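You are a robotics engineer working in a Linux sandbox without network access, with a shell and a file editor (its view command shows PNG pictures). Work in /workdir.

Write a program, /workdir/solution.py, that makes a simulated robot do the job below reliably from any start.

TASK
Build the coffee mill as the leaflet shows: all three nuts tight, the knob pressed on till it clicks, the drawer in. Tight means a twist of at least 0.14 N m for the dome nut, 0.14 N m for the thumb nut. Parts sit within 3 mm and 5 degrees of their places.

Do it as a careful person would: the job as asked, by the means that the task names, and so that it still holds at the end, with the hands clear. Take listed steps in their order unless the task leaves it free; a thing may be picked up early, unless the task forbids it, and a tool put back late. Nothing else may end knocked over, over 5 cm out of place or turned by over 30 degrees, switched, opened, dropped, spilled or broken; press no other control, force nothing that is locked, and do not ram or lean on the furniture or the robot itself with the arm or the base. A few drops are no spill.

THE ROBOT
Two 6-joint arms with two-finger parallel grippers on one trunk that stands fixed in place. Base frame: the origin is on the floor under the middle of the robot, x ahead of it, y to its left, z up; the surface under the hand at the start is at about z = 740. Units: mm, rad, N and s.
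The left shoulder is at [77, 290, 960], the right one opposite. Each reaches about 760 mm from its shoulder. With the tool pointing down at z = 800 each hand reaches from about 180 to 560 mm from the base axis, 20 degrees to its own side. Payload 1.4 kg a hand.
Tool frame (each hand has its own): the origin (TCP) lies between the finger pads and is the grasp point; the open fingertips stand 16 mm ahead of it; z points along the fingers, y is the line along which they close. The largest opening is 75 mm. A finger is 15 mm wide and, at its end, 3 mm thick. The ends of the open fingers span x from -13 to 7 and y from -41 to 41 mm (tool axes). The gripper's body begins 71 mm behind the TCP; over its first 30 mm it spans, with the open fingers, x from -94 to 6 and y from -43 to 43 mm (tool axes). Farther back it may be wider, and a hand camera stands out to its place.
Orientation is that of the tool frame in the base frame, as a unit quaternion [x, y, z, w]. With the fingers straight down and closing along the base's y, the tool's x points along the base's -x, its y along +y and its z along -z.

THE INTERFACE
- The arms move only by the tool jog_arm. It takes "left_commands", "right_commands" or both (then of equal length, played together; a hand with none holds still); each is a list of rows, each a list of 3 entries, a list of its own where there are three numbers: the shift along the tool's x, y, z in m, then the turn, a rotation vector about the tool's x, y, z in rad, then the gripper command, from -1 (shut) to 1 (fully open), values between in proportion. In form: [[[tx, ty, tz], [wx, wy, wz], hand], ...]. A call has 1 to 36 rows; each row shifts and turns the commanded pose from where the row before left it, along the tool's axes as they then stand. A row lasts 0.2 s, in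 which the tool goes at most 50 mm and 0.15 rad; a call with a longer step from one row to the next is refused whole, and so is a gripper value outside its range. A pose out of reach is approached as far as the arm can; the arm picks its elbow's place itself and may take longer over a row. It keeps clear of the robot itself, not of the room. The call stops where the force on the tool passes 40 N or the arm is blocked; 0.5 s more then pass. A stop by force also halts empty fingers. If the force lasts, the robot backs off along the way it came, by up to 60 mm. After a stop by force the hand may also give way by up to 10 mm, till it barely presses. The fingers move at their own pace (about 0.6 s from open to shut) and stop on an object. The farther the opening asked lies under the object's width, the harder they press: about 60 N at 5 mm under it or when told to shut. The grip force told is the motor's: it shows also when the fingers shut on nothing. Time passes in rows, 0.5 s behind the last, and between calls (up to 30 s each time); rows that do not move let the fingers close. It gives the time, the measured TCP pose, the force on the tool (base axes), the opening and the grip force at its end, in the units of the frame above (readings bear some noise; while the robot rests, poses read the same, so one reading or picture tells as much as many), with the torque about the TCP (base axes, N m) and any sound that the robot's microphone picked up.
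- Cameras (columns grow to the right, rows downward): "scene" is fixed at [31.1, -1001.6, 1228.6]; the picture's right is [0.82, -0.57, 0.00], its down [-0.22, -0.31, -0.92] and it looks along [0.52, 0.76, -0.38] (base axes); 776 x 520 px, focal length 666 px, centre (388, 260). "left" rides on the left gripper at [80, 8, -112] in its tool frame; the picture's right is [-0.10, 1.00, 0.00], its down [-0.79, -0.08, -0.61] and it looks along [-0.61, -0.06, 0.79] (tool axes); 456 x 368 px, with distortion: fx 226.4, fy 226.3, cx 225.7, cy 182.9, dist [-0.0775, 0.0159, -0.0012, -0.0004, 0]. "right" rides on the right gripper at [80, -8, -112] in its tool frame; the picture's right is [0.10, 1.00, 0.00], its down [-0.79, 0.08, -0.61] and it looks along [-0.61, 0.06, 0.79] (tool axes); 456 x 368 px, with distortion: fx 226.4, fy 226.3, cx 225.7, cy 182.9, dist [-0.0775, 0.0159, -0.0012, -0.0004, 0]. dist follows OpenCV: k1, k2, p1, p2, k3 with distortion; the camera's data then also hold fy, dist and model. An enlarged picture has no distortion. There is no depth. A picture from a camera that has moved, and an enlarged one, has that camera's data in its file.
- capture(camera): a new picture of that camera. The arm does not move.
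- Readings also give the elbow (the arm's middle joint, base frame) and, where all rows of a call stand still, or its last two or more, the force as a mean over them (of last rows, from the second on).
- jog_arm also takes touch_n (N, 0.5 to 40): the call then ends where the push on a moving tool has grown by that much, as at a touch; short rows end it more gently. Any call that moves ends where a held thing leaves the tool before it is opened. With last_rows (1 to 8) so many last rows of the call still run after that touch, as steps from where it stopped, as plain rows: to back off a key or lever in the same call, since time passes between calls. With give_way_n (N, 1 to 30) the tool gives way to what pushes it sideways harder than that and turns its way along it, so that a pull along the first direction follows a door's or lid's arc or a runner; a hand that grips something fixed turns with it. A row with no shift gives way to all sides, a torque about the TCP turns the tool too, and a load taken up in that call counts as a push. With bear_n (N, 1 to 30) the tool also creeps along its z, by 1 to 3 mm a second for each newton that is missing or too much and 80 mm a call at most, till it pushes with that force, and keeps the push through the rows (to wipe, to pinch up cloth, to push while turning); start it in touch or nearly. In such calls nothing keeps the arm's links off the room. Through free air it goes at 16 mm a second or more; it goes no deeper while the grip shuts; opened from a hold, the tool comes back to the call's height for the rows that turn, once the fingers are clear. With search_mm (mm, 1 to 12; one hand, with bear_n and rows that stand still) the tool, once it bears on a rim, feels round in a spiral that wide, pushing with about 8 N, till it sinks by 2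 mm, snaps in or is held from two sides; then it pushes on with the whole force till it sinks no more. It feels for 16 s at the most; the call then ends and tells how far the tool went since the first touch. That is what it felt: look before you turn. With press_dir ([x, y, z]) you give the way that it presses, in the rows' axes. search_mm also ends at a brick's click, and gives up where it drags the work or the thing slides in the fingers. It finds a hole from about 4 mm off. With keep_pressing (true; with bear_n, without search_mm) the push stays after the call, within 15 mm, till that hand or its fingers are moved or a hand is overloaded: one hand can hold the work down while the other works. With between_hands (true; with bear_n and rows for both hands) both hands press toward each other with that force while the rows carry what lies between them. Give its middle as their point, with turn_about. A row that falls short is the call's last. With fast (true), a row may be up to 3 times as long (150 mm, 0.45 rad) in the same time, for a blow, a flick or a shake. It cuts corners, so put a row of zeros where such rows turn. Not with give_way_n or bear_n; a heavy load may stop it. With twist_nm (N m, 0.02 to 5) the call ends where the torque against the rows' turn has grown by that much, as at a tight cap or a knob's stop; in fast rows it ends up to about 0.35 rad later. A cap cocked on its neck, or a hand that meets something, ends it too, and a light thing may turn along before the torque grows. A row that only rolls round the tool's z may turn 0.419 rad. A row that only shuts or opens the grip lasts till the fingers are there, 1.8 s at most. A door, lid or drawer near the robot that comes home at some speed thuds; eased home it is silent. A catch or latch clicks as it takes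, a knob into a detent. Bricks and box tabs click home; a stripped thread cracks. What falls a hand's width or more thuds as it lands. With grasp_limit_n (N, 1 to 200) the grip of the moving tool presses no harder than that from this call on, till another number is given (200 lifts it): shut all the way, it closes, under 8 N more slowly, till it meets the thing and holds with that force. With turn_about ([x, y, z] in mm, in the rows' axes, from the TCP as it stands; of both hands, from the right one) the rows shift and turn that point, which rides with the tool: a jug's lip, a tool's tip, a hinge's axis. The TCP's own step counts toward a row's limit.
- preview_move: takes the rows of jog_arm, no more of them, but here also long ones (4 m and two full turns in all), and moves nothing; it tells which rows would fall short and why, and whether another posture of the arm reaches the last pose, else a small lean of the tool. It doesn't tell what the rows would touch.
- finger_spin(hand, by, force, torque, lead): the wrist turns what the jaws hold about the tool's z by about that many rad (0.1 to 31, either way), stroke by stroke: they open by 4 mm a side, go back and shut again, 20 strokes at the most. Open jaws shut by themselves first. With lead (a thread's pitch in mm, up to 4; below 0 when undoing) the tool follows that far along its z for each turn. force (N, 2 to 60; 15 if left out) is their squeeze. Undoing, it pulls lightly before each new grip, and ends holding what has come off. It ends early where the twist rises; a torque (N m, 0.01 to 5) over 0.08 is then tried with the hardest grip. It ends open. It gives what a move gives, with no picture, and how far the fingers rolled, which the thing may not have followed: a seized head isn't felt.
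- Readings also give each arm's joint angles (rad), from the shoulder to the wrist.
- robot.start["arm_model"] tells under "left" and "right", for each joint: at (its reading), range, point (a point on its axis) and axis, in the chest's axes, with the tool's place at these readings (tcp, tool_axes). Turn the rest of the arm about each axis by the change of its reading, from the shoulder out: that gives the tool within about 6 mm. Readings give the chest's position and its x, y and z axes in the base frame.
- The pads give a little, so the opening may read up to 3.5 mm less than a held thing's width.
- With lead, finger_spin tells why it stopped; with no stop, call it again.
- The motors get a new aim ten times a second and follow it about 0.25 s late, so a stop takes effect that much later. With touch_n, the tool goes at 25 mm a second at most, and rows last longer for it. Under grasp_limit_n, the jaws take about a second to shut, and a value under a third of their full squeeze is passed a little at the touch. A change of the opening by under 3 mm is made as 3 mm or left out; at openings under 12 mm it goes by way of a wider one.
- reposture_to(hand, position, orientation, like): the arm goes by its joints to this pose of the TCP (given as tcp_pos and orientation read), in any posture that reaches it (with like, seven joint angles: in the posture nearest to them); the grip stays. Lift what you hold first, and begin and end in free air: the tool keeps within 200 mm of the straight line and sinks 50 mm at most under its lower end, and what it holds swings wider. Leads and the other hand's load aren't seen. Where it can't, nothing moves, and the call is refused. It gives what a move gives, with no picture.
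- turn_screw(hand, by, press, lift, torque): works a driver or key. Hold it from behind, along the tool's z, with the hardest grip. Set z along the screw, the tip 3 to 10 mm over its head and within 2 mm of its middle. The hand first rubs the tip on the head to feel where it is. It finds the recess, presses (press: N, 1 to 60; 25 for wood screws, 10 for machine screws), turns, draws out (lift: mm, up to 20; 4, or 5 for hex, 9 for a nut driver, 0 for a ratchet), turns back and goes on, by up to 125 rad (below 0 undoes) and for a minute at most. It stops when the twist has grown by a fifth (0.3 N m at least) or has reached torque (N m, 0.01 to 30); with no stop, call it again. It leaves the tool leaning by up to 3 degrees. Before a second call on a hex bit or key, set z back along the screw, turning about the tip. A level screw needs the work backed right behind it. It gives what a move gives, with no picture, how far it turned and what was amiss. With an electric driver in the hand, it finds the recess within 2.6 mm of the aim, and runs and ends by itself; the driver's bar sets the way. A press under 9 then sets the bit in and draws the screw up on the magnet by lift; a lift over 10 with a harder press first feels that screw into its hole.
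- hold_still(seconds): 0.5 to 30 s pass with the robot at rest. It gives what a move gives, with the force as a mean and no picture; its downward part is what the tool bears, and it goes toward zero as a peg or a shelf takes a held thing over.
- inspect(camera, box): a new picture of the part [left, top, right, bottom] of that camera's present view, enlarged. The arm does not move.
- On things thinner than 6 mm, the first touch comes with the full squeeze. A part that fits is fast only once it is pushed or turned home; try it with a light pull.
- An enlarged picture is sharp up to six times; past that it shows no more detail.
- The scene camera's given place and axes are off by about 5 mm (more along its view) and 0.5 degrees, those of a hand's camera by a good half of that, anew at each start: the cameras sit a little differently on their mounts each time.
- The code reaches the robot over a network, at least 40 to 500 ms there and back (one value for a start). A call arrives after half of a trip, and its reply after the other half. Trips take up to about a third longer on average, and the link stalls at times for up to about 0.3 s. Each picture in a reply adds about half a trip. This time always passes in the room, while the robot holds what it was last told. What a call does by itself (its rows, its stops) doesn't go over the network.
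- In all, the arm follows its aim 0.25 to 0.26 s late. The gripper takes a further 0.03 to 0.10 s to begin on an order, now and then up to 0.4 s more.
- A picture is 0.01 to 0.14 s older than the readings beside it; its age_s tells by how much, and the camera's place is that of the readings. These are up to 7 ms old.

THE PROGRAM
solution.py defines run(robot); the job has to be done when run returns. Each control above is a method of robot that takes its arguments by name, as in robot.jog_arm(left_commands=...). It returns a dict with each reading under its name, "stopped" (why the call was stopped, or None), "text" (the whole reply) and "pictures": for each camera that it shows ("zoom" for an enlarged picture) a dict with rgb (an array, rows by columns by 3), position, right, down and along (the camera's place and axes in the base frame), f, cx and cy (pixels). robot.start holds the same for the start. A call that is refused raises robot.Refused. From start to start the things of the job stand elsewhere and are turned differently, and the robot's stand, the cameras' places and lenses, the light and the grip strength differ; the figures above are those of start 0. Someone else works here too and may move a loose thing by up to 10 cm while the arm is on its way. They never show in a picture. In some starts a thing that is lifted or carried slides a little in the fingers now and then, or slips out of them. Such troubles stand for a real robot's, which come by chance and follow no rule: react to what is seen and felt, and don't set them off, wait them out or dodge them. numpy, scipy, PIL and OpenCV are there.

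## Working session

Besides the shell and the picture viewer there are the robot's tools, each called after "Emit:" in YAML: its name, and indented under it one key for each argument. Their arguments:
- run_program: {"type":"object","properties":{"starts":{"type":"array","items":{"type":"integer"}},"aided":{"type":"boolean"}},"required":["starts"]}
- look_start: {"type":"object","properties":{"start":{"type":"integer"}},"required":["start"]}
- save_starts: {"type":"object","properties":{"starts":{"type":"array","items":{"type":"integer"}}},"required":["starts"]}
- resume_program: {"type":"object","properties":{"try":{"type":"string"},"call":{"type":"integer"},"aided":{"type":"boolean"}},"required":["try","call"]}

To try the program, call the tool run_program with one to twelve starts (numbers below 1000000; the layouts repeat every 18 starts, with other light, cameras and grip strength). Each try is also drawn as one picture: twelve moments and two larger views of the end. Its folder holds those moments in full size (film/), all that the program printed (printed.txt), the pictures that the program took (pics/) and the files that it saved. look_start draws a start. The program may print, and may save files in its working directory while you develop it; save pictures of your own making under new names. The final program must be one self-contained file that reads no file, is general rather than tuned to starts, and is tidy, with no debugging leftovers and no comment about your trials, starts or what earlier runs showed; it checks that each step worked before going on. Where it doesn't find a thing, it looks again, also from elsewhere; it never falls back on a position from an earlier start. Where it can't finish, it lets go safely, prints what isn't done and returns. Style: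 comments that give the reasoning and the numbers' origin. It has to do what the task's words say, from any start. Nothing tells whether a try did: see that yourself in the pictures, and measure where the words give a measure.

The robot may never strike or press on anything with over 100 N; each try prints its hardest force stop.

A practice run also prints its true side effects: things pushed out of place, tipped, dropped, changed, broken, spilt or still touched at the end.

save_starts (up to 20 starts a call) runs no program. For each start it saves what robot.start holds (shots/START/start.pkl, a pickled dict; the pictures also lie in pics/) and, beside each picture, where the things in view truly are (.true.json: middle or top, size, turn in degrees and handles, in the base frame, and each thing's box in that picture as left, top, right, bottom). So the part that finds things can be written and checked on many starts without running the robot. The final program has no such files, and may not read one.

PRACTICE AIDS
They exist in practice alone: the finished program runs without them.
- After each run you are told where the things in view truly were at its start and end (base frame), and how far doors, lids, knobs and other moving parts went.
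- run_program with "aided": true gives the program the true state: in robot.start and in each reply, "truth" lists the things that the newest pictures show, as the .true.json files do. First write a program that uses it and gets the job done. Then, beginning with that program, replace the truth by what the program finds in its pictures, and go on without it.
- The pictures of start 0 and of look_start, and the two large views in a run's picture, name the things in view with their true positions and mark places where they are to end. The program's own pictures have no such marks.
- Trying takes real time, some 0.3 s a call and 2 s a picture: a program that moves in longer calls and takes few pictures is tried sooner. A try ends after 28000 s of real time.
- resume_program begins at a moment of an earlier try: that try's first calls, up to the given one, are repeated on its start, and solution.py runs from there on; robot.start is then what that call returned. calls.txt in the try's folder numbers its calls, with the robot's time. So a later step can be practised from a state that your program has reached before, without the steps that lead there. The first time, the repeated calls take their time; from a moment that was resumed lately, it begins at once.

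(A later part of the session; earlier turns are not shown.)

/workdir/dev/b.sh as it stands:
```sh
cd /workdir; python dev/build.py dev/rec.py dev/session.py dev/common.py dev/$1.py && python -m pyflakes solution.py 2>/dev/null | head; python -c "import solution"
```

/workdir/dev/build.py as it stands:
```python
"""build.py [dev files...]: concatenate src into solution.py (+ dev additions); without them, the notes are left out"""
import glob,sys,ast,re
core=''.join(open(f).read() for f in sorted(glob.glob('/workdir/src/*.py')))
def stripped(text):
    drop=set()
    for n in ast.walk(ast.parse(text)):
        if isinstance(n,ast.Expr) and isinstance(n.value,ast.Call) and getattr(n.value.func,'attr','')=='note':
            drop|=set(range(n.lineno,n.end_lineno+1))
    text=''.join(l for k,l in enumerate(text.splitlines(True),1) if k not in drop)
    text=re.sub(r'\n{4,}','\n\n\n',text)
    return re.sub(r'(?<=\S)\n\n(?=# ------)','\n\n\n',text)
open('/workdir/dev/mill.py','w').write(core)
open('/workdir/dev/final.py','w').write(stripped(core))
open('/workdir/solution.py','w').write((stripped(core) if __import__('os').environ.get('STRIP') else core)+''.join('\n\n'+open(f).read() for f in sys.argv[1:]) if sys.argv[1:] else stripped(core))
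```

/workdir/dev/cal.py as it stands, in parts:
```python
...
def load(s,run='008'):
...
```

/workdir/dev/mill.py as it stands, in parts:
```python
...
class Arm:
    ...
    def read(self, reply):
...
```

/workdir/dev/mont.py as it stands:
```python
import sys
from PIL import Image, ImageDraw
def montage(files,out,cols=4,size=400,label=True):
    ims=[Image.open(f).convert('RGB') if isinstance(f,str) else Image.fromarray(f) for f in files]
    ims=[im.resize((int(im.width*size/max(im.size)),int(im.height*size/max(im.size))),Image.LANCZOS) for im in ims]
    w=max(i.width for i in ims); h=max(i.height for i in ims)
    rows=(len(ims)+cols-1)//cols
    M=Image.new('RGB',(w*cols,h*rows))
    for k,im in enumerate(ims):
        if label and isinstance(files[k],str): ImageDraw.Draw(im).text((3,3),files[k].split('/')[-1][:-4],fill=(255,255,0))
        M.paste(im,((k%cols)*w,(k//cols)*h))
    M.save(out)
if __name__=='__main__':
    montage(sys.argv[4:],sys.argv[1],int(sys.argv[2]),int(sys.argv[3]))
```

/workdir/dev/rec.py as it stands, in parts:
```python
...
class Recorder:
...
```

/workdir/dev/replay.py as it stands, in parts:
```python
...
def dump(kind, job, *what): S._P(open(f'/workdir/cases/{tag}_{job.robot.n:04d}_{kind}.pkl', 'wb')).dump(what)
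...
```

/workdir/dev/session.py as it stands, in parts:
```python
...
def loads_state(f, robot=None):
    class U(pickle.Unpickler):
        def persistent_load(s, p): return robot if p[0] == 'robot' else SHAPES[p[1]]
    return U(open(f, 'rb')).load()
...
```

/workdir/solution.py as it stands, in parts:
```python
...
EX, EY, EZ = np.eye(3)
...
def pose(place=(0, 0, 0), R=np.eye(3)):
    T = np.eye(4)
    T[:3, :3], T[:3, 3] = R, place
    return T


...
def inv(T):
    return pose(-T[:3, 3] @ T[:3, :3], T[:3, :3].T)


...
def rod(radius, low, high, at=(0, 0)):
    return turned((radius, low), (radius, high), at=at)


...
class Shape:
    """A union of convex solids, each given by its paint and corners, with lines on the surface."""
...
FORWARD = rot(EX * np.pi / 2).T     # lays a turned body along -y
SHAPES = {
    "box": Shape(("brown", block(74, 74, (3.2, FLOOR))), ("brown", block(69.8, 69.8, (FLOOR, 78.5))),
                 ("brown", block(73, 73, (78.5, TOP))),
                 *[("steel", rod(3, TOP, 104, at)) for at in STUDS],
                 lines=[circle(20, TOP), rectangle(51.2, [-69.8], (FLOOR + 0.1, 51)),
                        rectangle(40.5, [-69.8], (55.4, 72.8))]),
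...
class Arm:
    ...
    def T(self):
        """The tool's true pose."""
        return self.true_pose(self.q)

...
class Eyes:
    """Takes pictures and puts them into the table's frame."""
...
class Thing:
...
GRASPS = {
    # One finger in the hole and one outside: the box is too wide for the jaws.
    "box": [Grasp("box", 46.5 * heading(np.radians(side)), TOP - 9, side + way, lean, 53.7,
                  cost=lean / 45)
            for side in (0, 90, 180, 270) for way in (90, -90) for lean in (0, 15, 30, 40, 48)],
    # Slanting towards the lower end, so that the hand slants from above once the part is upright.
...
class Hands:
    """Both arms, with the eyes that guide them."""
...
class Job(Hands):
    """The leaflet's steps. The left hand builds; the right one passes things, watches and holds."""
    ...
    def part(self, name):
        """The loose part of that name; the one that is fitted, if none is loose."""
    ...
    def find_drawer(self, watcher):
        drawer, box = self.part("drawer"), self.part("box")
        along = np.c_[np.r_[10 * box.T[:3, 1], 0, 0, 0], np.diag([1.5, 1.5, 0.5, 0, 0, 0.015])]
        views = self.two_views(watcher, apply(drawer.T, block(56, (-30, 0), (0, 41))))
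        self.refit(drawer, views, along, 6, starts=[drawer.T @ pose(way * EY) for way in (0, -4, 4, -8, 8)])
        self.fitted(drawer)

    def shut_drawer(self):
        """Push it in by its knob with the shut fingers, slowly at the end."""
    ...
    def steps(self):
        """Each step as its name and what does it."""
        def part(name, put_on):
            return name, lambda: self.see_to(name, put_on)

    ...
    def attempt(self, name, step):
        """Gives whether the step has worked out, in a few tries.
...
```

View /workdir/v/a.png

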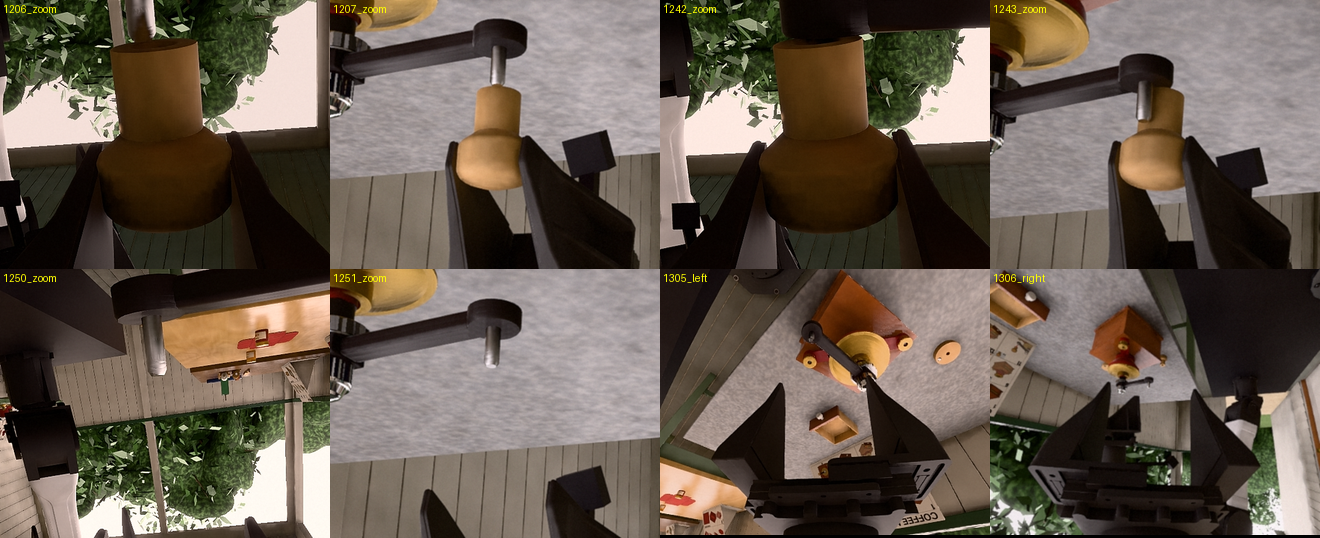

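```bash
cd /workdir; cp /tmp/solution049.py dev/solution049.py; cat dev/session.py; for s in 90 91 93 94 96 100 103 105 106; do echo "== $s $(ls runs/048_start$s | grep -e dome_nut -e knob | tr '\n' ' ')"; sed -n '/checkpoint dome nut/,/checkpoint knob/p' runs/048_start$s/out.txt | grep -e stuck -e inside -e ' seat' -e TROUBLE | cut -c1-70; done
```

```text
# ---- development only: checkpoints ----
import types, io, glob, os
_mod = types.ModuleType('millmod'); _mod.__dict__.update(globals()); _sys.modules['millmod'] = _mod
for _k, _v in list(globals().items()):
    if isinstance(_v, type) and _v.__module__ in (globals().get('__name__'), 'builtins') and _k[0] != '_' and _v.__qualname__ == _k and _k not in dir(__import__('builtins')):
        _v.__module__ = 'millmod'
class _P(pickle.Pickler):
    def persistent_id(s, o):
        if isinstance(o, Recorder): return ('robot',)
        if isinstance(o, Shape):
            for k, v in SHAPES.items():
                if v is o: return ('shape', k)
        return None
def loads_state(f, robot=None):
    class U(pickle.Unpickler):
        def persistent_load(s, p): return robot if p[0] == 'robot' else SHAPES[p[1]]
    return U(open(f, 'rb')).load()
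def checkpoint(job, label):
    r = job.robot; r.hold_still(seconds=0.5)
    _P(open(f'ck_{r.n:04d}_{label.replace(" ", "_")}.pkl', 'wb')).dump((job, r.n, r.t))
    dbg(f'== checkpoint {label}: call {r.n} t={r.t} cpu={_time.process_time():.0f}')
def resumed(robot):
    """the checkpoint whose readings match this start, if it is a resumed try"""
    if robot.start['time'] < 1: return None
    me = os.path.basename(os.getcwd()).split('start')[-1]
    for f in sorted(glob.glob(f'/workdir/runs/*_start{me}/ck_*.pkl'), reverse=True):
        idx = open(os.path.dirname(f) + '/out.txt').read()
        n = int(os.path.basename(f)[3:7])
        ts = [float(l.split('t=')[1].split()[0]) for l in idx.split('\n') if l.startswith('== checkpoint') and f'call {n} ' in l]
        if ts and -0.06 < robot.start['time'] - ts[0] < (0.06 if '_start' in f and int(f.split('/')[-2][:3]) > 14 else 1.5):
            job, robot.n, robot.t = loads_state(f, robot); dbg('resumed from', f); return job, os.path.basename(f)[8:-4].replace('_', ' ')
    raise RuntimeError(f'no checkpoint for {robot.start["time"]}')
_SN = [0]
def snap(view, items, label, scale=2, blockers=()):
    im = cv2.resize((255 * (view.rgb / 255.) ** 0.8).astype(np.uint8), None, fx=scale, fy=scale, interpolation=cv2.INTER_CUBIC)
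    for sh, T in items:
        p, _ = sh.outline(T, view, blockers, count=250)
        if len(p) == 0: continue
        for x, y in np.rint((view.project(apply(T, p)) + 0.5) * scale - 0.5).astype(int): im[max(y - 1, 0):y + 1, max(x - 1, 0):x + 1] = (0, 255, 0)
    _SN[0] += 1; os.makedirs('snaps', exist_ok=True)
    cv2.imwrite(f'snaps/{_SN[0]:03d}_{label.replace(" ", "_")}.jpg', im[..., ::-1])
def show(T): return np.r_[T[:3, 3], np.degrees([yaw_of(T), tilt_of(T)])]
def diff(A, B): return change_between(A, B) * [1, 1, 1, 57.3, 57.3, 57.3]
TRUTH_NAMES = {'mill box': 'box', 'burr spindle': 'spindle', 'ring burr': 'ring burr', 'mill hopper': 'hopper', 'hopper lid': 'lid', 'spacer sleeve': 'sleeve', 'grind setting ring': 'setting ring', 'mill crank': 'crank', 'grounds drawer': 'drawer', 'thumb nut': 'thumb nut', 'dome nut': 'dome nut', 'crank knob': 'knob'}
def truth_things(truth):
    out = []
    for t in truth:
        n = TRUTH_NAMES.get(t['name'])
        if n is None or 'centre' not in t or any(o.name == n and norm(o.middle - t['centre']) < 3 for o in out): continue
        R = rot(EZ * np.radians(t['yaw'])) @ rot(EX * np.radians(t['tilt']))
        out.append(Thing(n, pose(np.array(t['centre']) - R @ SHAPES[n].middle, R)))
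    return out
== 90 ck_1100_dome_nut.pkl ck_1214_knob.pkl 
[1172 1889s] inside left [ 0.11 -0.08 -1.91 -0.16  0.61  0.08] F [ 0. 
[1179 1892s] seat [-0.13 -0.87  1.77 -1.1   0.75]
== 91 ck_1073_dome_nut.pkl ck_1182_knob.pkl 
[1142 1944s] inside left [ 0.13 -0.07 -0.06  0.17  0.19 -0.08] F [ 0.8
[1149 1948s] seat [-0.11 -1.64  1.25 -0.16  0.72]
== 93 ck_1191_dome_nut.pkl ck_1351_knob.pkl 
[1220 1920s] !! TROUBLE the knob is not where it should be @ press_kno
[1312 2088s] inside left [ 0.25  0.43 -0.    0.18  0.03  0.02] F [ 0.2
[1319 2091s] seat [ 0.24 -0.47  0.6  -0.58  1.17]
== 94 ck_1203_dome_nut.pkl ck_1289_knob.pkl 
[1248 2394s] inside left [ 0.38 -0.8  -0.49 -0.28 -0.65 -0.07] F [ 0. 
[1255 2398s] seat [ 0.41 -2.33  0.52 -1.64  2.99]
== 96 ck_1056_dome_nut.pkl ck_1135_knob.pkl 
[1096 1842s] inside left [-1.66 -0.28 -1.08 -0.12  0.31  0.05] F [ 0.4
[1103 1846s] seat [-0.46 -0.72  1.43  0.69  0.8 ]
== 100 ck_1197_dome_nut.pkl ck_1300_knob.pkl 
[1261 2011s] inside left [ 0.24  0.03 -1.06 -0.06  0.27  0.02] F [ 0.9
[1268 2014s] seat [-0.85 -0.74  1.39 -0.03  1.14]
== 103 ck_1156_dome_nut.pkl ck_1314_knob.pkl 
[1169 1899s] !! TROUBLE the knob has slipped out of the fingers @ pres
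[1274 2093s] inside left [-0.26  0.49 -0.45 -0.29  0.07  0.14] F [ 0.2
[1281 2097s] seat [ 1.88 -2.36  2.44  1.66  2.07]
== 105 ck_1346_dome_nut.pkl ck_1452_knob.pkl 
[1413 2346s] inside left [ 0.49  0.09 -1.13 -0.09  0.89 -0.04] F [ 0.1
[1420 2349s] seat [-0.14 -0.98  1.69  0.79  0.85]
== 106 ck_1029_dome_nut.pkl ck_1111_knob.pkl 
[1072 2015s] inside left [ 0.37  0.08 -0.22 -0.3   0.91  0.09] F [0.2 
[1079 2019s] seat [-0.22 -1.6   1.07 -0.05  3.14]
```

```bash
cd /workdir; export OMP_NUM_THREADS=1 OPENBLAS_NUM_THREADS=1; mkdir -p cases/knob; cat > dev/rp2.py <<'EOF'
"""rp2.py RUNDIR: replays a try from its dome nut checkpoint; saves the state at each measure of the knob, and each find of the drawer"""
import sys, os, glob, json, pickle, importlib.util, numpy as np, cv2
run = os.path.abspath(sys.argv[1]); tag = os.path.basename(run)
log = pickle.load(open(run + '/log.pkl', 'rb'))
files = [f for f in sorted(glob.glob(run + '/pics/*.png'), key=lambda f: int(os.path.basename(f).split('_')[0])) if not os.path.basename(f).startswith('000')]
class Robot:
    class Refused(Exception): pass
    def __init__(s): s.start = pickle.load(open(run + '/start.pkl', 'rb')); s.i = 0; s.k = 0
    def __getattr__(s, name):
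        def call(**kw):
            if s.i >= len(log): os._exit(0)
            n, nm, k, r = log[s.i]; s.i += 1
            if nm != name: print(tag, 'diverged at', n, nm, name, flush=True); os._exit(1)
            r = dict(r)
            if name in ('capture', 'inspect'):
                f = files[s.k]; s.k += 1
                d = json.load(open(f[:-4] + '.json')); d['rgb'] = np.ascontiguousarray(cv2.imread(f)[..., ::-1])
                r['pictures'] = {'zoom' if name == 'inspect' else kw['camera']: d}
            return r
        return call
os.makedirs(f'/tmp/replay/{tag}', exist_ok=True); os.chdir(f'/tmp/replay/{tag}')
spec = importlib.util.spec_from_file_location('solution', run + '/solution.py'); S = importlib.util.module_from_spec(spec); sys.modules['solution'] = S; spec.loader.exec_module(S)
S.snap = lambda *a, **k: None
R = Robot(); rec = S.Recorder(R)
job, rec.n, rec.t = S.loads_state(glob.glob(run + '/ck_*dome_nut.pkl')[0], rec)
R.i = sum(e[0] <= rec.n for e in log); R.k = sum(e[0] <= rec.n and e[1] in ('capture', 'inspect') for e in log)
wides = []
_look = S.Eyes.look
def look(self, arm):
    v = _look(self, arm); wides.append(v); return v
S.Eyes.look = look
_m = S.Job.measure
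def measure(self, watcher, *p):
    views = _m(self, watcher, *p)
    if self.left.held.name == 'knob': S._P(open(f'/workdir/cases/knob/{tag}_{rec.n:04d}_knob.pkl', 'wb')).dump((self, views, wides[-2:]))
    return views
S.Job.measure = measure
_refit = S.Hands.refit
def refit(self, thing, views, *a, **k):
    if thing.name == 'drawer' and sys._getframe(1).f_code.co_name == 'find_drawer':
        S._P(open(f'/workdir/cases/knob/{tag}_{rec.n:04d}_{sys._getframe(2).f_code.co_name}.pkl', 'wb')).dump((self, thing, views))
    return _refit(self, thing, views, *a, **k)
S.Hands.refit = refit
for n, f in job.steps()[-3:]:
    if not job.attempt(f): break
    R.i += 1; rec.n += 1
EOF
time (echo 90 91 93 94 95 96 100 103 105 106 | tr ' ' '\n' | xargs -P2 -I{} timeout 200 python dev/rp2.py runs/048_start{} 2>&1 | tail); ls cases/knob | tr '\n' ' '
```

```text
Trying again: the knob is not where it should be.
Trying again: the drawer is not shut.
Trying again: the knob does not sit right.
Trying again: the knob is not where it should be.
Trying again: no grasp was found for the knob.
Trying again: no grasp was found for the knob.
Trying again: no grasp was found for the knob.
Trying again: no grasp was found for the knob.
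Trying again: the knob has slipped out of the fingers.
Trying again: the drawer jams.
048_start100_1249_knob.pkl 048_start100_1268_knob.pkl 048_start100_1384_set_drawer.pkl 048_start100_1398_shut_drawer.pkl 048_start100_1460_shut_drawer.pkl 048_start103_1259_knob.pkl 048_start103_1281_knob.pkl 048_start103_1550_set_drawer.pkl 048_start103_1564_shut_drawer.pkl 048_start105_1395_knob.pkl 048_start105_1420_knob.pkl 048_start105_1534_set_drawer.pkl 048_start105_1548_shut_drawer.pkl 048_start106_1055_knob.pkl 048_start106_1079_knob.pkl 048_start106_1186_set_drawer.pkl 048_start106_1200_shut_drawer.pkl 048_start90_1154_knob.pkl 048_start90_1179_knob.pkl 048_start90_1293_set_drawer.pkl 048_start90_1307_shut_drawer.pkl 048_start91_1125_knob.pkl 048_start91_1149_knob.pkl 048_start91_1267_set_drawer.pkl 048_start91_1280_shut_drawer.pkl 048_start91_1339_shut_drawer.pkl 048_start93_1296_knob.pkl 048_start93_1319_knob.pkl 048_start93_1454_set_drawer.pkl 048_start93_1469_shut_drawer.pkl 048_start94_1228_knob.pkl 048_start94_1255_knob.pkl 048_start94_1340_set_drawer.pkl 048_start94_1354_shut_drawer.pkl 048_start95_1373_knob.pkl 048_start95_1391_knob.pkl 048_start96_1080_knob.pkl 048_start96_1103_knob.pkl 048_start96_1227_set_drawer.pkl 048_start96_1241_shut_drawer.pkl 
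real	4m22.285s
user	8m6.501s
sys	0m11.954s
```

```bash
cd /workdir; cat > dev/t86.py <<'EOF'
# the knob's hover pictures in 049: the second last pair of enlarged pictures before it is let go
import sys,glob,os,re; sys.path.insert(0,'dev')
from mont import montage
out=[]
for run in sorted(glob.glob('runs/049_start*')):
    p=open(run+'/printed.txt').read()
    t0=float(re.search(r'(\d+) s: done with the dome',p)[1]); t1=float(re.search(r'(\d+) s: done with the knob',p)[1])
    calls=[l.split() for l in open(run+'/calls.txt')]
    s=''.join({'jog_arm':'j','capture':'c','inspect':'i'}[c[3]] for c in calls if t0<float(c[1])<=t1+2)
    print(run[-3:],re.sub(r'j+',lambda m:str(len(m[0])),s)[-150:])
EOF
python dev/t86.py
```

```text
102 1cciicciiccii2ci17ccii1ccii1ccii1c14ccii4ccii2ci13ccii
107 cciicciiccii2ci15c5c2ci17ccii1ccii1ccii1c22ccii4ccii2ci14cc
108 1cciicciiccii2ci11c5c3ci16ccii1ccii1ccii1c19ccii4ccii2ci12cciic
109 ciicciiccii2ci10c6c2ci17ccii1ccii1ccii1c13ccii4ccii2ci11cciic
110 cciicciiccii2ci9ccii1ccii1ccii1c13ccii4ccii2ci11ccii
113 cciicciiccii2ci7c7c2ci1ci9ccii1ccii1ccii1c10ccii4ccii2ci12cci
118 1cciicciiccii2ci11c9c2ci1ci10ccii1ccii1ccii1c14ccii4ccii2ci14cci
119 cciicciiccii2ci13c5c1ci10ccii1ccii1ccii1c20ccii4ccii2ci11cciicci
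122 ciicciiccii2ci10c6c2ci12ccii1ccii1ccii1c17ccii4ccii2ci13ccii
t97 ii7c1c1c1c1c1c1c1c1c2c1c1c1c1c1c1c1c1iiiiiiii2cciiccii5c1c1c1c1c1c1c1c1c2c1c1c1c1c1c1c1c1c1iiiiiiii1ci1ci10c5c1ci10ccii1ccii1ccii1c24ccii4ccii2ci16cci
t98 1cciicciiccii2ci7c7c2ci11ccii1ccii1ccii1c12ccii4ccii2ci11cci
t99 1cciicciiccii2ci7c5c2ci9ccii1ccii1ccii1c13ccii4ccii2ci11cciiccii
```

```bash
cd /workdir; export OMP_NUM_THREADS=1 OPENBLAS_NUM_THREADS=1; cat > dev/t86.py <<'EOF'
# the knob's hover pictures in 049 (first try of each)
import sys,glob,os,re; sys.path.insert(0,'dev')
from mont import montage
out=[]
for run in sorted(glob.glob('runs/049_start*')):
    p=open(run+'/printed.txt').read()
    t0=float(re.search(r'(\d+) s: done with the dome',p)[1])
    calls=[l.split() for l in open(run+'/calls.txt')]
    pics=[f for f in sorted(glob.glob(run+'/pics/*.png'),key=lambda f:int(os.path.basename(f).split('_')[0])) if not os.path.basename(f).startswith('000')]
    s=''.join({'jog_arm':'j','capture':'c','inspect':'i'}[c[3]] for c in calls)
    k0=next(k for k,c in enumerate(calls) if float(c[1])>t0)
    m=re.compile('cciijcciijcciijcj').search(s,k0); k=len(s[:m.start()].replace('j',''))
    out+=[pics[k+10],pics[k+11]]; print(run[-3:],pics[k+10][-13:],end='; ')
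montage(out,'v/a.png',6,220)
EOF
python dev/t86.py
```

```text
102 1195_zoom.png; 107 1183_zoom.png; 108 1189_zoom.png; 109 1106_zoom.png; 110 1241_zoom.png; 113 1284_zoom.png; 118 1191_zoom.png; 119 1137_zoom.png; 122 1228_zoom.png; t97 1179_zoom.png; t98 1204_zoom.png; t99 1115_zoom.png; 
```

View /workdir/v/a.png

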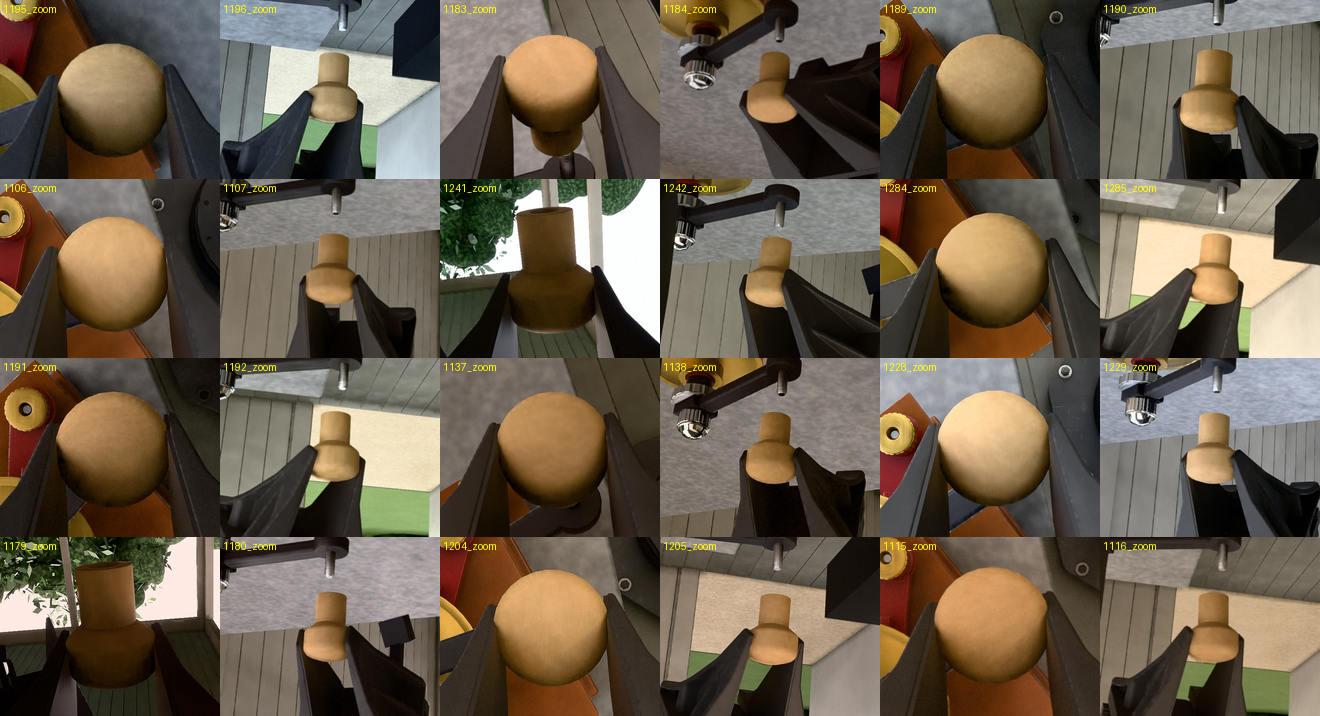

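```bash
cd /workdir; export OMP_NUM_THREADS=1 OPENBLAS_NUM_THREADS=1; sh dev/b.sh e8; cat > dev/t87.py <<'EOF'
import sys,glob; sys.path.insert(0,'/workdir')
import solution as S
from solution import *
job,_,_=loads_state(sorted(glob.glob('cases/knob/*knob.pkl'))[0])
for k,g in enumerate(GRASPS['knob']): print(k,'fingers dip %d'%np.degrees(np.arcsin(-g.T[2,2])),'camera dip %d'%np.degrees(np.arcsin(-(g.T@job.left.mount)[2,2])),round(g.cost,2))
for f in sorted(glob.glob('cases/knob/*knob.pkl'))[::2]:
    job,views,wides=loads_state(f); print(f[-22:-9],[k for k,g in enumerate(GRASPS['knob']) if np.allclose(g.T,job.left.grasp.T)],[w.located for w in wides],end='; ')
print()
SHAPES['pull']=Shape(("steel", rod(8.8, 18, 28, (0, 21.5)) @ FORWARD),("steel", rod(5, 9, 18, (0, 21.5)) @ FORWARD))
for f in sorted(glob.glob('cases/knob/*shut_drawer.pkl')):
    job,th,views=loads_state(f); box=job.part('box'); T0=th.T.copy()
    got=[]; job.two_views=lambda *a: views; job.note=lambda *a: got.append(a[3]) if a[0]=='refit' else None
    job.find_drawer(None); old=th.seat[:3,3].copy()
    pull=Thing('pull',T0); along = np.c_[np.r_[10 * box.T[:3, 1], 0, 0, 0], np.diag([1.0, 1.0, 0.5, 0, 0, 0.0])]
    b=job.refit(pull,views,along,4,th,starts=[T0 @ pose(way * EY) for way in (0, -4, 4, -8, 8)])
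    print(f[-28:-16],'guess',(inv(box.T)@T0)[1,3].round(1),'whole',old,round(got[0],2),'pull',(inv(box.T)@pull.T)[:3,3],round(b,2))
EOF
python dev/t87.py
```

```text
0 fingers dip 13 camera dip -23 1.4
1 fingers dip -6 camera dip -43 0.73
2 fingers dip -21 camera dip -58 0.23
3 fingers dip -31 camera dip -68 0.1
4 fingers dip 13 camera dip 51 1.4
5 fingers dip 34 camera dip 71 0.73
6 fingers dip 48 camera dip 85 0.23
7 fingers dip 58 camera dip 82 0.1
start100_1249 [7] [True, True]; start103_1259 [7] [True, True]; start105_1395 [0] [False, True]; start106_1055 [0] [False, True]; _start90_1154 [5] [True, True]; _start91_1125 [6] [True, True]; _start93_1296 [7] [True, True]; _start94_1228 [0] [False, True]; _start95_1373 [7] [True, True]; _start96_1080 [5] [True, True]; 
tart100_1398 guess -73.5 whole [ -0.22 -68.19  11.58] 0.43 pull [ -0.49 -69.3   11.66] 0.48
tart100_1460 guess -72.0 whole [ -0.29 -69.3   11.26] 0.48 pull [ -0.46 -69.14  11.54] 0.52
tart103_1564 guess -72.3 whole [ -1.1  -76.28  12.27] 0.41 pull [ -1.06 -69.55  12.69] 0.54
tart105_1548 guess -72.9 whole [  0.78 -75.64  11.29] 0.43 pull [  0.39 -69.11  11.78] 0.57
tart106_1200 guess -72.9 whole [  0.59 -69.54  11.49] 0.56 pull [  0.39 -69.31  11.66] 0.55
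start90_1307 guess -72.9 whole [ -0.48 -68.8   12.52] 0.41 pull [ -0.47 -69.66  12.71] 0.49
start91_1280 guess -72.1 whole [ -0.12 -59.01  11.75] 0.42 pull [ -0.21 -69.37  12.2 ] 0.56
start91_1339 guess -71.8 whole [ -0.45 -76.04  11.62] 0.38 pull [ -0.3  -69.45  12.16] 0.59
start93_1469 guess -72.1 whole [  0.3  -69.29  12.2 ] 0.38 pull [ -0.18 -69.43  12.09] 0.71
start94_1354 guess -72.1 whole [  0.41 -69.75  12.31] 0.52 pull [  0.41 -69.68  12.45] 0.61
start96_1241 guess -70.6 whole [  0.65 -69.41  12.02] 0.37 pull [  0.7  -69.45  12.03] 0.64
```

```bash
cd /workdir; cp dev/solution049.py solution.py; ls -la solution.py dev/solution049.py; wc -l src/*.py; cat src/76_top.py
```

```text
-rw-r--r-- 1 agent agent 156136 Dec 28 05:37 dev/solution049.py
-rw-r--r-- 1 agent agent 156136 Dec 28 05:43 solution.py
   131 src/10_geometry.py
   216 src/20_camera.py
   193 src/25_shapes.py
    85 src/26_parts.py
   423 src/30_arm.py
   137 src/40_eyes.py
   278 src/50_plan.py
   228 src/55_find.py
   489 src/60_hands.py
    31 src/68_seats.py
   121 src/70_job.py
   195 src/72_mill.py
   175 src/74_nuts.py
   265 src/76_top.py
    59 src/80_run.py
  3026 total

    # The crank, its nut and its knob

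    def find_square(self):
        """The turn from the box's x to the nearest flat of the spindle's square."""
        spindle, box = self.part("spindle"), self.part("box")
        watcher = self.look_over(self.spindle_tip())
        views = self.two_views(watcher, [self.spindle_tip(), self.spindle_tip() - 15 * EZ])
        square = Thing("square", upright(*self.spindle_tip(views)[:2], spindle.T[2, 3]))
        self.refit(square, views, np.diag([0.6, 0.6, 0.4, 0, 0, 0.05]), 1, spindle,
                   [square.T @ turn for turn in turns(72)[:18]])
        return wrap(yaw_of(square.T) - yaw_of(box.T), np.pi / 2)

    def crank_error(self):
        """The turn that would bring the crank to where the leaflet shows it."""
        return wrap(yaw_of(self.part("box").T) - yaw_of(self.part("crank").T))

    def swing_crank(self):
        """With the left hand on the crank's nut or knob."""
        arm, crank, angle = self.left, self.part("crank"), self.crank_error()
        if abs(angle) > 0.03:
            grip = inv(arm.T) @ crank.T
            arm.follow(arm.arc_to(arm.T, crank.T[:3, 3], angle, 0.05), free=False)
            crank.T = upright(*crank.T[:3, 3], yaw_of(arm.T @ grip))
            self.fitted(crank)
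            self.carry(arm)
            self.note("swung", arm, arm.T, np.degrees([angle, wrap(yaw_of(self.part("box").T) - yaw_of(crank.T))]))

    def set_crank(self, name):
        """On the flat that points it at the right arm, which has to hold it for the nut."""
        box = self.part("box")
        towards = np.arctan2(*(self.right.chain.base - box.T[:3, 3])[1::-1]) + 0.2 - yaw_of(box.T)
        yaw = towards + wrap(self.find_square() - towards, np.pi / 2)
        _, in_line, watcher = self.over_spindle(name, seats_of(name, 1, yaw))
        clear = SPINDLE_TOP - SEATS[name]
        self.set_home(in_line, watcher, clear + 10, clear, clear - 4, turn=0.015, twist=0.06)

    def hold_crank(self):
        """The right hand takes the crank's pin, from the side so as to stay under the left one,
        and lifts the crank level."""
        arm, crank = self.right, self.part("crank")
        level = upright(*self.spindle_tip()[:2], TABLE + SEATS["crank"] - 1, yaw_of(crank.T))
        ways = [(sum(costs), grasp) for grasp in STEADY for costs in [
            [cost for T in (crank.T, level) for cost, _ in self.bench.holds(
                arm, crank, T[None], [grasp], -40 * (T @ grasp.T)[:3, 2]).values()] + [2 * grasp.cost]]
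                if len(costs) == 3]
        if not ways:
            raise Trouble("the crank cannot be held")
        arm.grasp = min(ways, key=lambda way: way[0])[1]
        arm.opening, tool = arm.grasp.opening, crank.T @ arm.grasp.T
        self.note("steady", STEADY.index(arm.grasp), len(ways))
        self.go(arm, shifted(tool, -40 * tool[:3, 2]))
        self.eyes.look(arm)
        self.slide(arm, shifted(tool, 4 * tool[:3, 2]), 30)
        arm.settle(shifted(tool, 4 * tool[:3, 2]), 2.5, turn=0.04)
        self.grip(arm, 0)
        self.note("shut", arm, tool)
        arm.held, arm.hold = crank, inv(arm.T) @ crank.T
        if arm.width < 2:
            raise Trouble("the right hand has missed the crank")
        self.slide(arm, level @ inv(arm.hold), 20, free=False)
        self.note("level", arm, level @ inv(arm.hold))

    def let_go_of_crank(self):
        arm = self.right
        arm.play([arm.q], False)
        self.release(arm)
        self.slide(arm, shifted(arm.T, -50 * arm.T[:3, 2]))

    def set_dome_nut(self):
        """The spindle turns freely, so the right hand holds the crank against the nut's twist."""
        name = "dome nut"
        nut, box, clear = self.part(name), self.part("box"), SPINDLE_TOP - SEATS[name]
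        if nut.seat is None:
            outward = np.arctan2(*(box.T[:3, 3] - self.left.chain.base)[1::-1])
            # The farther the hand is turned aside, the nearer its wrist stands and the less it bends.
            for aside in (0.3, 0.7, 1.1, 1.4):
                seats = seats_of(name, 1, outward + aside - yaw_of(box.T))
                if self.options(nut, box.T @ seats, (clear + 8) * EZ, [self.left], GRASPS[name][:1]):
                    break
            _, in_line, watcher = self.over_spindle(name, seats, GRASPS[name][:1])
            self.find_crank(watcher)
            self.hold_crank()
            self.start_nut(in_line, clear)
        else:
            watcher = self.look_over(nut.middle)
            self.find_nut(nut, upright(*self.spindle_tip()[:2], TABLE + SEATS[name]), watcher)
            in_line = upright(*nut.T[:2, 3], TABLE + SEATS[name])
            self.find_crank(watcher)
            self.hold_crank()
            self.return_to_nut(nut)
        self.run_down(nut, in_line)
        self.let_go_of_crank()
        self.park(self.right)
        # By its tight nut the crank is turned on to where the leaflet shows it.
        if self.crank_error() < -0.2:       # but only the way that the nut is tightened
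            self.turn_back(nut, np.mean(self.free_turn(nut, in_line)) - self.crank_error() / 2, 0.25)
            self.grip(self.left, 0)
            self.swing_crank()
        self.left.opening = LOOSE
        self.left.play([self.left.q] * 3, False)
        self.rise(self.left, 35)
        watcher = self.look_over(nut.middle)
        self.find_nut(nut, box.T @ pose(SEATS[name] * EZ), watcher)
        self.find_crank(watcher)
        # A crank that still hangs is not clamped.
        nut.home = nut.seat[2, 3] < SEATS[name] + 2.2 and self.part("crank").T[2, 0] > -np.radians(4)
        if not nut.home:
            raise Trouble("the dome nut is not down on the crank")

    def find_crank(self, watcher):
        """Until its nut is on, the crank hangs down by up to 0.25 rad; and it may have swung round."""
        crank = self.part("crank")
        level = upright(*self.spindle_tip()[:2], TABLE + SEATS["crank"], yaw_of(crank.T))
        clamped = self.part("dome nut").home
        droops = [pose(15 * droop * EZ, rot(droop * EY)) for droop in ([0] if clamped else [0, 0.12, 0.24])]
        freedom = np.diag([0.6, 0.6, 0.6, 0.012, 0.012, 0.1] if clamped else [1, 1, 1, 0.04, 0.04, 0.1])
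        for swing, enough in ((24, 0.5), (180, 0.4)):       # a true fit gives 0.55 to 0.85
            yaws = np.radians(sorted(range(-swing, swing + 1, 3), key=abs))
            poses = [level @ pose(R=rot(EZ * yaw)) @ droop for yaw in yaws for droop in droops]
            views = self.two_views(watcher, np.vstack([apply(T, crank.shape.knots) for T in poses]))
            poses.sort(key=lambda T: -agreement(crank.shape, T, views, grain=3).item())
            if self.refit(crank, views, freedom, 5, starts=poses[:8]) > enough:
                return self.fitted(crank)
        self.miss(crank)

    def peek(self, points):
        """Move the left hand aside, so that its camera sees the points past what it holds."""
        arm = self.left

        def hidden(tool):
            solids = [(gripper(round(arm.width)), tool), (arm.held.shape, tool @ arm.hold)]
            eye = apply(tool, arm.mount[:3, 3])
            return np.any([shape.hides(T, points, eye) for shape, T in solids], 0).mean()

        tools = [shifted(arm.T, aside * heading(angle))
                 for aside in (35, 55) for angle in np.radians(range(0, 360, 30))]
        tools = [T for T in tools if arm.reaches(T) and min(self.bench.headroom(arm, [T])) > 8
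                 and self.bench.apart(arm, arm.angles(T)) > 180]
        self.slide(arm, min([arm.T, *tools], key=hidden), free=False)

    def set_knob(self, name):
        crank = self.part("crank")
        seat = pose((*PIN, SEATS[name] - SEATS["crank"]))
        goal, watcher = self.bring(self.part(name), crank.seat @ seat @ turns(24), PIN_LENGTH + 12)
        # From the side alone, it can't be told how far the crank has swung.
        self.peek(apply(crank.T @ seat, np.vstack([rod(r, 0, PIN_LENGTH) for r in (3, 12)])))
        self.find_crank(watcher)
        goal = upright(*(crank.T @ seat)[:3, 3], yaw_of(goal))
        self.slide(self.left, self.over(goal, PIN_LENGTH + 15), free=False)
        self.measure(watcher)
        self.set_home(goal, watcher, 30, PIN_LENGTH, 6)

    def press_knob(self):
        """Take the knob from above and press it home."""
        arm, knob, crank = self.left, self.part("knob"), self.part("crank")
        if not knob.home:
            self.see_to("knob", self.set_knob)
        outward = np.arctan2(*(knob.middle - arm.chain.base)[1::-1])
        knob.T = upright(*knob.T[:3, 3], outward)
        knob.home, knob.fallen = self.clicked, False
        if not self.take(arm, knob, PRESS, 27 * EZ):
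            raise Trouble("the knob was missed")
        arm.load_point = apply(arm.hold, (0, 0, 28))
        for force in (12, 20, 28, 36, 45):      # push fits take up to 30 N, and the joints' friction some
            if not self.clicked:
                knob.home = self.clicked = arm.push(force)
                self.carry(arm)
                self.note("push", arm, knob.T @ PRESS.T, force, (inv(crank.T) @ knob.T)[:3, 3])
        if not self.clicked:
            raise Trouble("the knob does not click")
        self.swing_crank()
        self.release(arm)
        self.rise(arm, 38)
        self.fitted(knob)
        watcher = self.look_over(crank.middle + 35 * EZ)
        self.find_crank(watcher)
        self.note("crank", np.degrees(self.crank_error()))
        knob.T = crank.T @ pose((*PIN, SEATS["knob"] - SEATS["crank"]))
        self.fitted(knob)
        if abs(self.crank_error()) > np.radians(3.5):       # of the 5 degrees that the task allows
            raise Trouble("the crank does not point as in the leaflet")

    # The drawer

    def pulled_out(self, distance, rise=0.0):
        """The drawer's pose when it stands out of the box by so much."""
        return self.part("box").T @ pose((0, -69.8 - distance, FLOOR + rise))

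    def set_drawer(self):
        """Into its opening, which leaves 1.4 mm to each side and 3 mm above, as far as the hand can go."""
        arm, drawer, box = self.left, self.part("drawer"), self.part("box")

        def tool(distance, rise=1.5):
            return self.pulled_out(distance, rise) @ pose(aside) @ inv(arm.hold)

        aside = np.zeros(3)
        if drawer.seat is not None:
            return self.find_drawer(self.look_over(self.pulled_out(100, 90)[:3, 3], False))
        self.fetch(drawer, self.pulled_out(38, 2)[None], -95 * box.T[:3, 1], [arm], GRASPS["drawer"][:16])
        self.go(arm, tool(DEPTH + (30 if arm.reaches(tool(DEPTH + 30, 25)) else 18), 25))
        watcher = self.watch(arm, self.pulled_out(30, 50)[:3, 3], [drawer])
        # Where it meets the rim, it is stirred round; each new try stirs wider and aims a little off.
        for radius, aside in ((3, aside), (6, (-0.9, 0, 0.5)), (6, (0.9, 0, 0.5)), (9, (0, 0, -0.6))):
            self.find_mill(watcher)
            self.measure(watcher)
            self.slide(arm, tool(DEPTH + 10, 3), 40, free=False)
            self.measure(watcher)
            end, (across, inwards, _) = apply(arm.hold, (0, DEPTH, 0)), box.T[:3, :3].T
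            arm.settle(tool(DEPTH + 5), 0.7, end, 0.012)
            self.note("before", arm, tool(DEPTH + 5))
            if not arm.creep(tool(DEPTH - 5), end, 0.02, inwards):
                self.note("stuck", arm, tool(DEPTH - 5))
                arm.follow([arm.angles(shifted(tool(DEPTH - 9), radius * (angle < 7) * (
                    across * np.cos(angle) + EZ * np.sin(angle) / 2)), 0.0)
                            for angle in np.arange(0, 8, 0.7)], free=False)
            self.note("drawer", arm, tool(DEPTH - 5))
            if apply(arm.T - tool(DEPTH), end) @ inwards > 4.2:
                break
            self.slide(arm, tool(DEPTH + 15, 4), 30, free=False)
        else:
            raise Trouble("the drawer does not go in")
        for distance in (90, 64, 38):
            self.slide(arm, tool(distance), 25, free=False)
            self.note("drawer", arm, tool(distance))
            if norm((arm.T - tool(distance))[:3, 3]) > 14:
                self.slide(arm, tool(DEPTH + 20, 3), 25, free=False)
                raise Trouble("the drawer jams")
        self.release(arm)
        drawer.T = self.pulled_out(-(inv(self.pulled_out(0)) @ drawer.T)[1, 3])
        self.fitted(drawer)
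        self.rise(arm, 45)
        self.find_drawer(watcher)

    def find_drawer(self, watcher):
        drawer, box = self.part("drawer"), self.part("box")
        along = np.c_[np.r_[10 * box.T[:3, 1], 0, 0, 0], np.diag([1.5, 1.5, 0.5, 0, 0, 0.015])]
        views = self.two_views(watcher, apply(drawer.T, block(56, (-30, 0), (0, 41))))
        self.refit(drawer, views, along, 6, starts=[drawer.T @ pose(way * EY) for way in (0, -4, 4, -8, 8)])
        self.fitted(drawer)
        self.note("drawer at", drawer.seat)

    def shut_drawer(self):
        """Push it in by its knob with the shut fingers, slowly at the end."""
        arm, drawer, box = self.left, self.part("drawer"), self.part("box")
        inwards = box.T[:3, 1]
        R = hand_axes(yaw_of(box.T) + np.pi / 2, np.radians(40))
        face = apply(drawer.T, (0, -28, 21.5))
        way = -69.8 - drawer.seat[1, 3]
        tool = pose(face - R @ (-3, 0, TIP), R)
        arm.opening = 0
        self.go(arm, shifted(tool, -15 * inwards))
        self.eyes.look(arm)
        arm.settle(shifted(tool, -10 * inwards), 2)
        self.slide(arm, shifted(tool, (way - 6) * inwards), 25, free=False)
        self.note("pushed", arm, shifted(tool, way * inwards))
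        self.slide(arm, shifted(tool, (way + 5) * inwards), 8, free=False)
        self.note("pushed", arm, shifted(tool, way * inwards))
        drawer.seat[1, 3] += (arm.T - tool)[:3, 3] @ inwards
        self.slide(arm, shifted(arm.T, -30 * inwards + 30 * EZ), free=False)
        self.look_over(self.pulled_out(100, 60)[:3, 3], False)      # from above, its depth shows
        self.find_drawer(None)
        drawer.home = drawer.seat[1, 3] > -69.8 - 2
        if not drawer.home:
            raise Trouble("the drawer is not shut")
```

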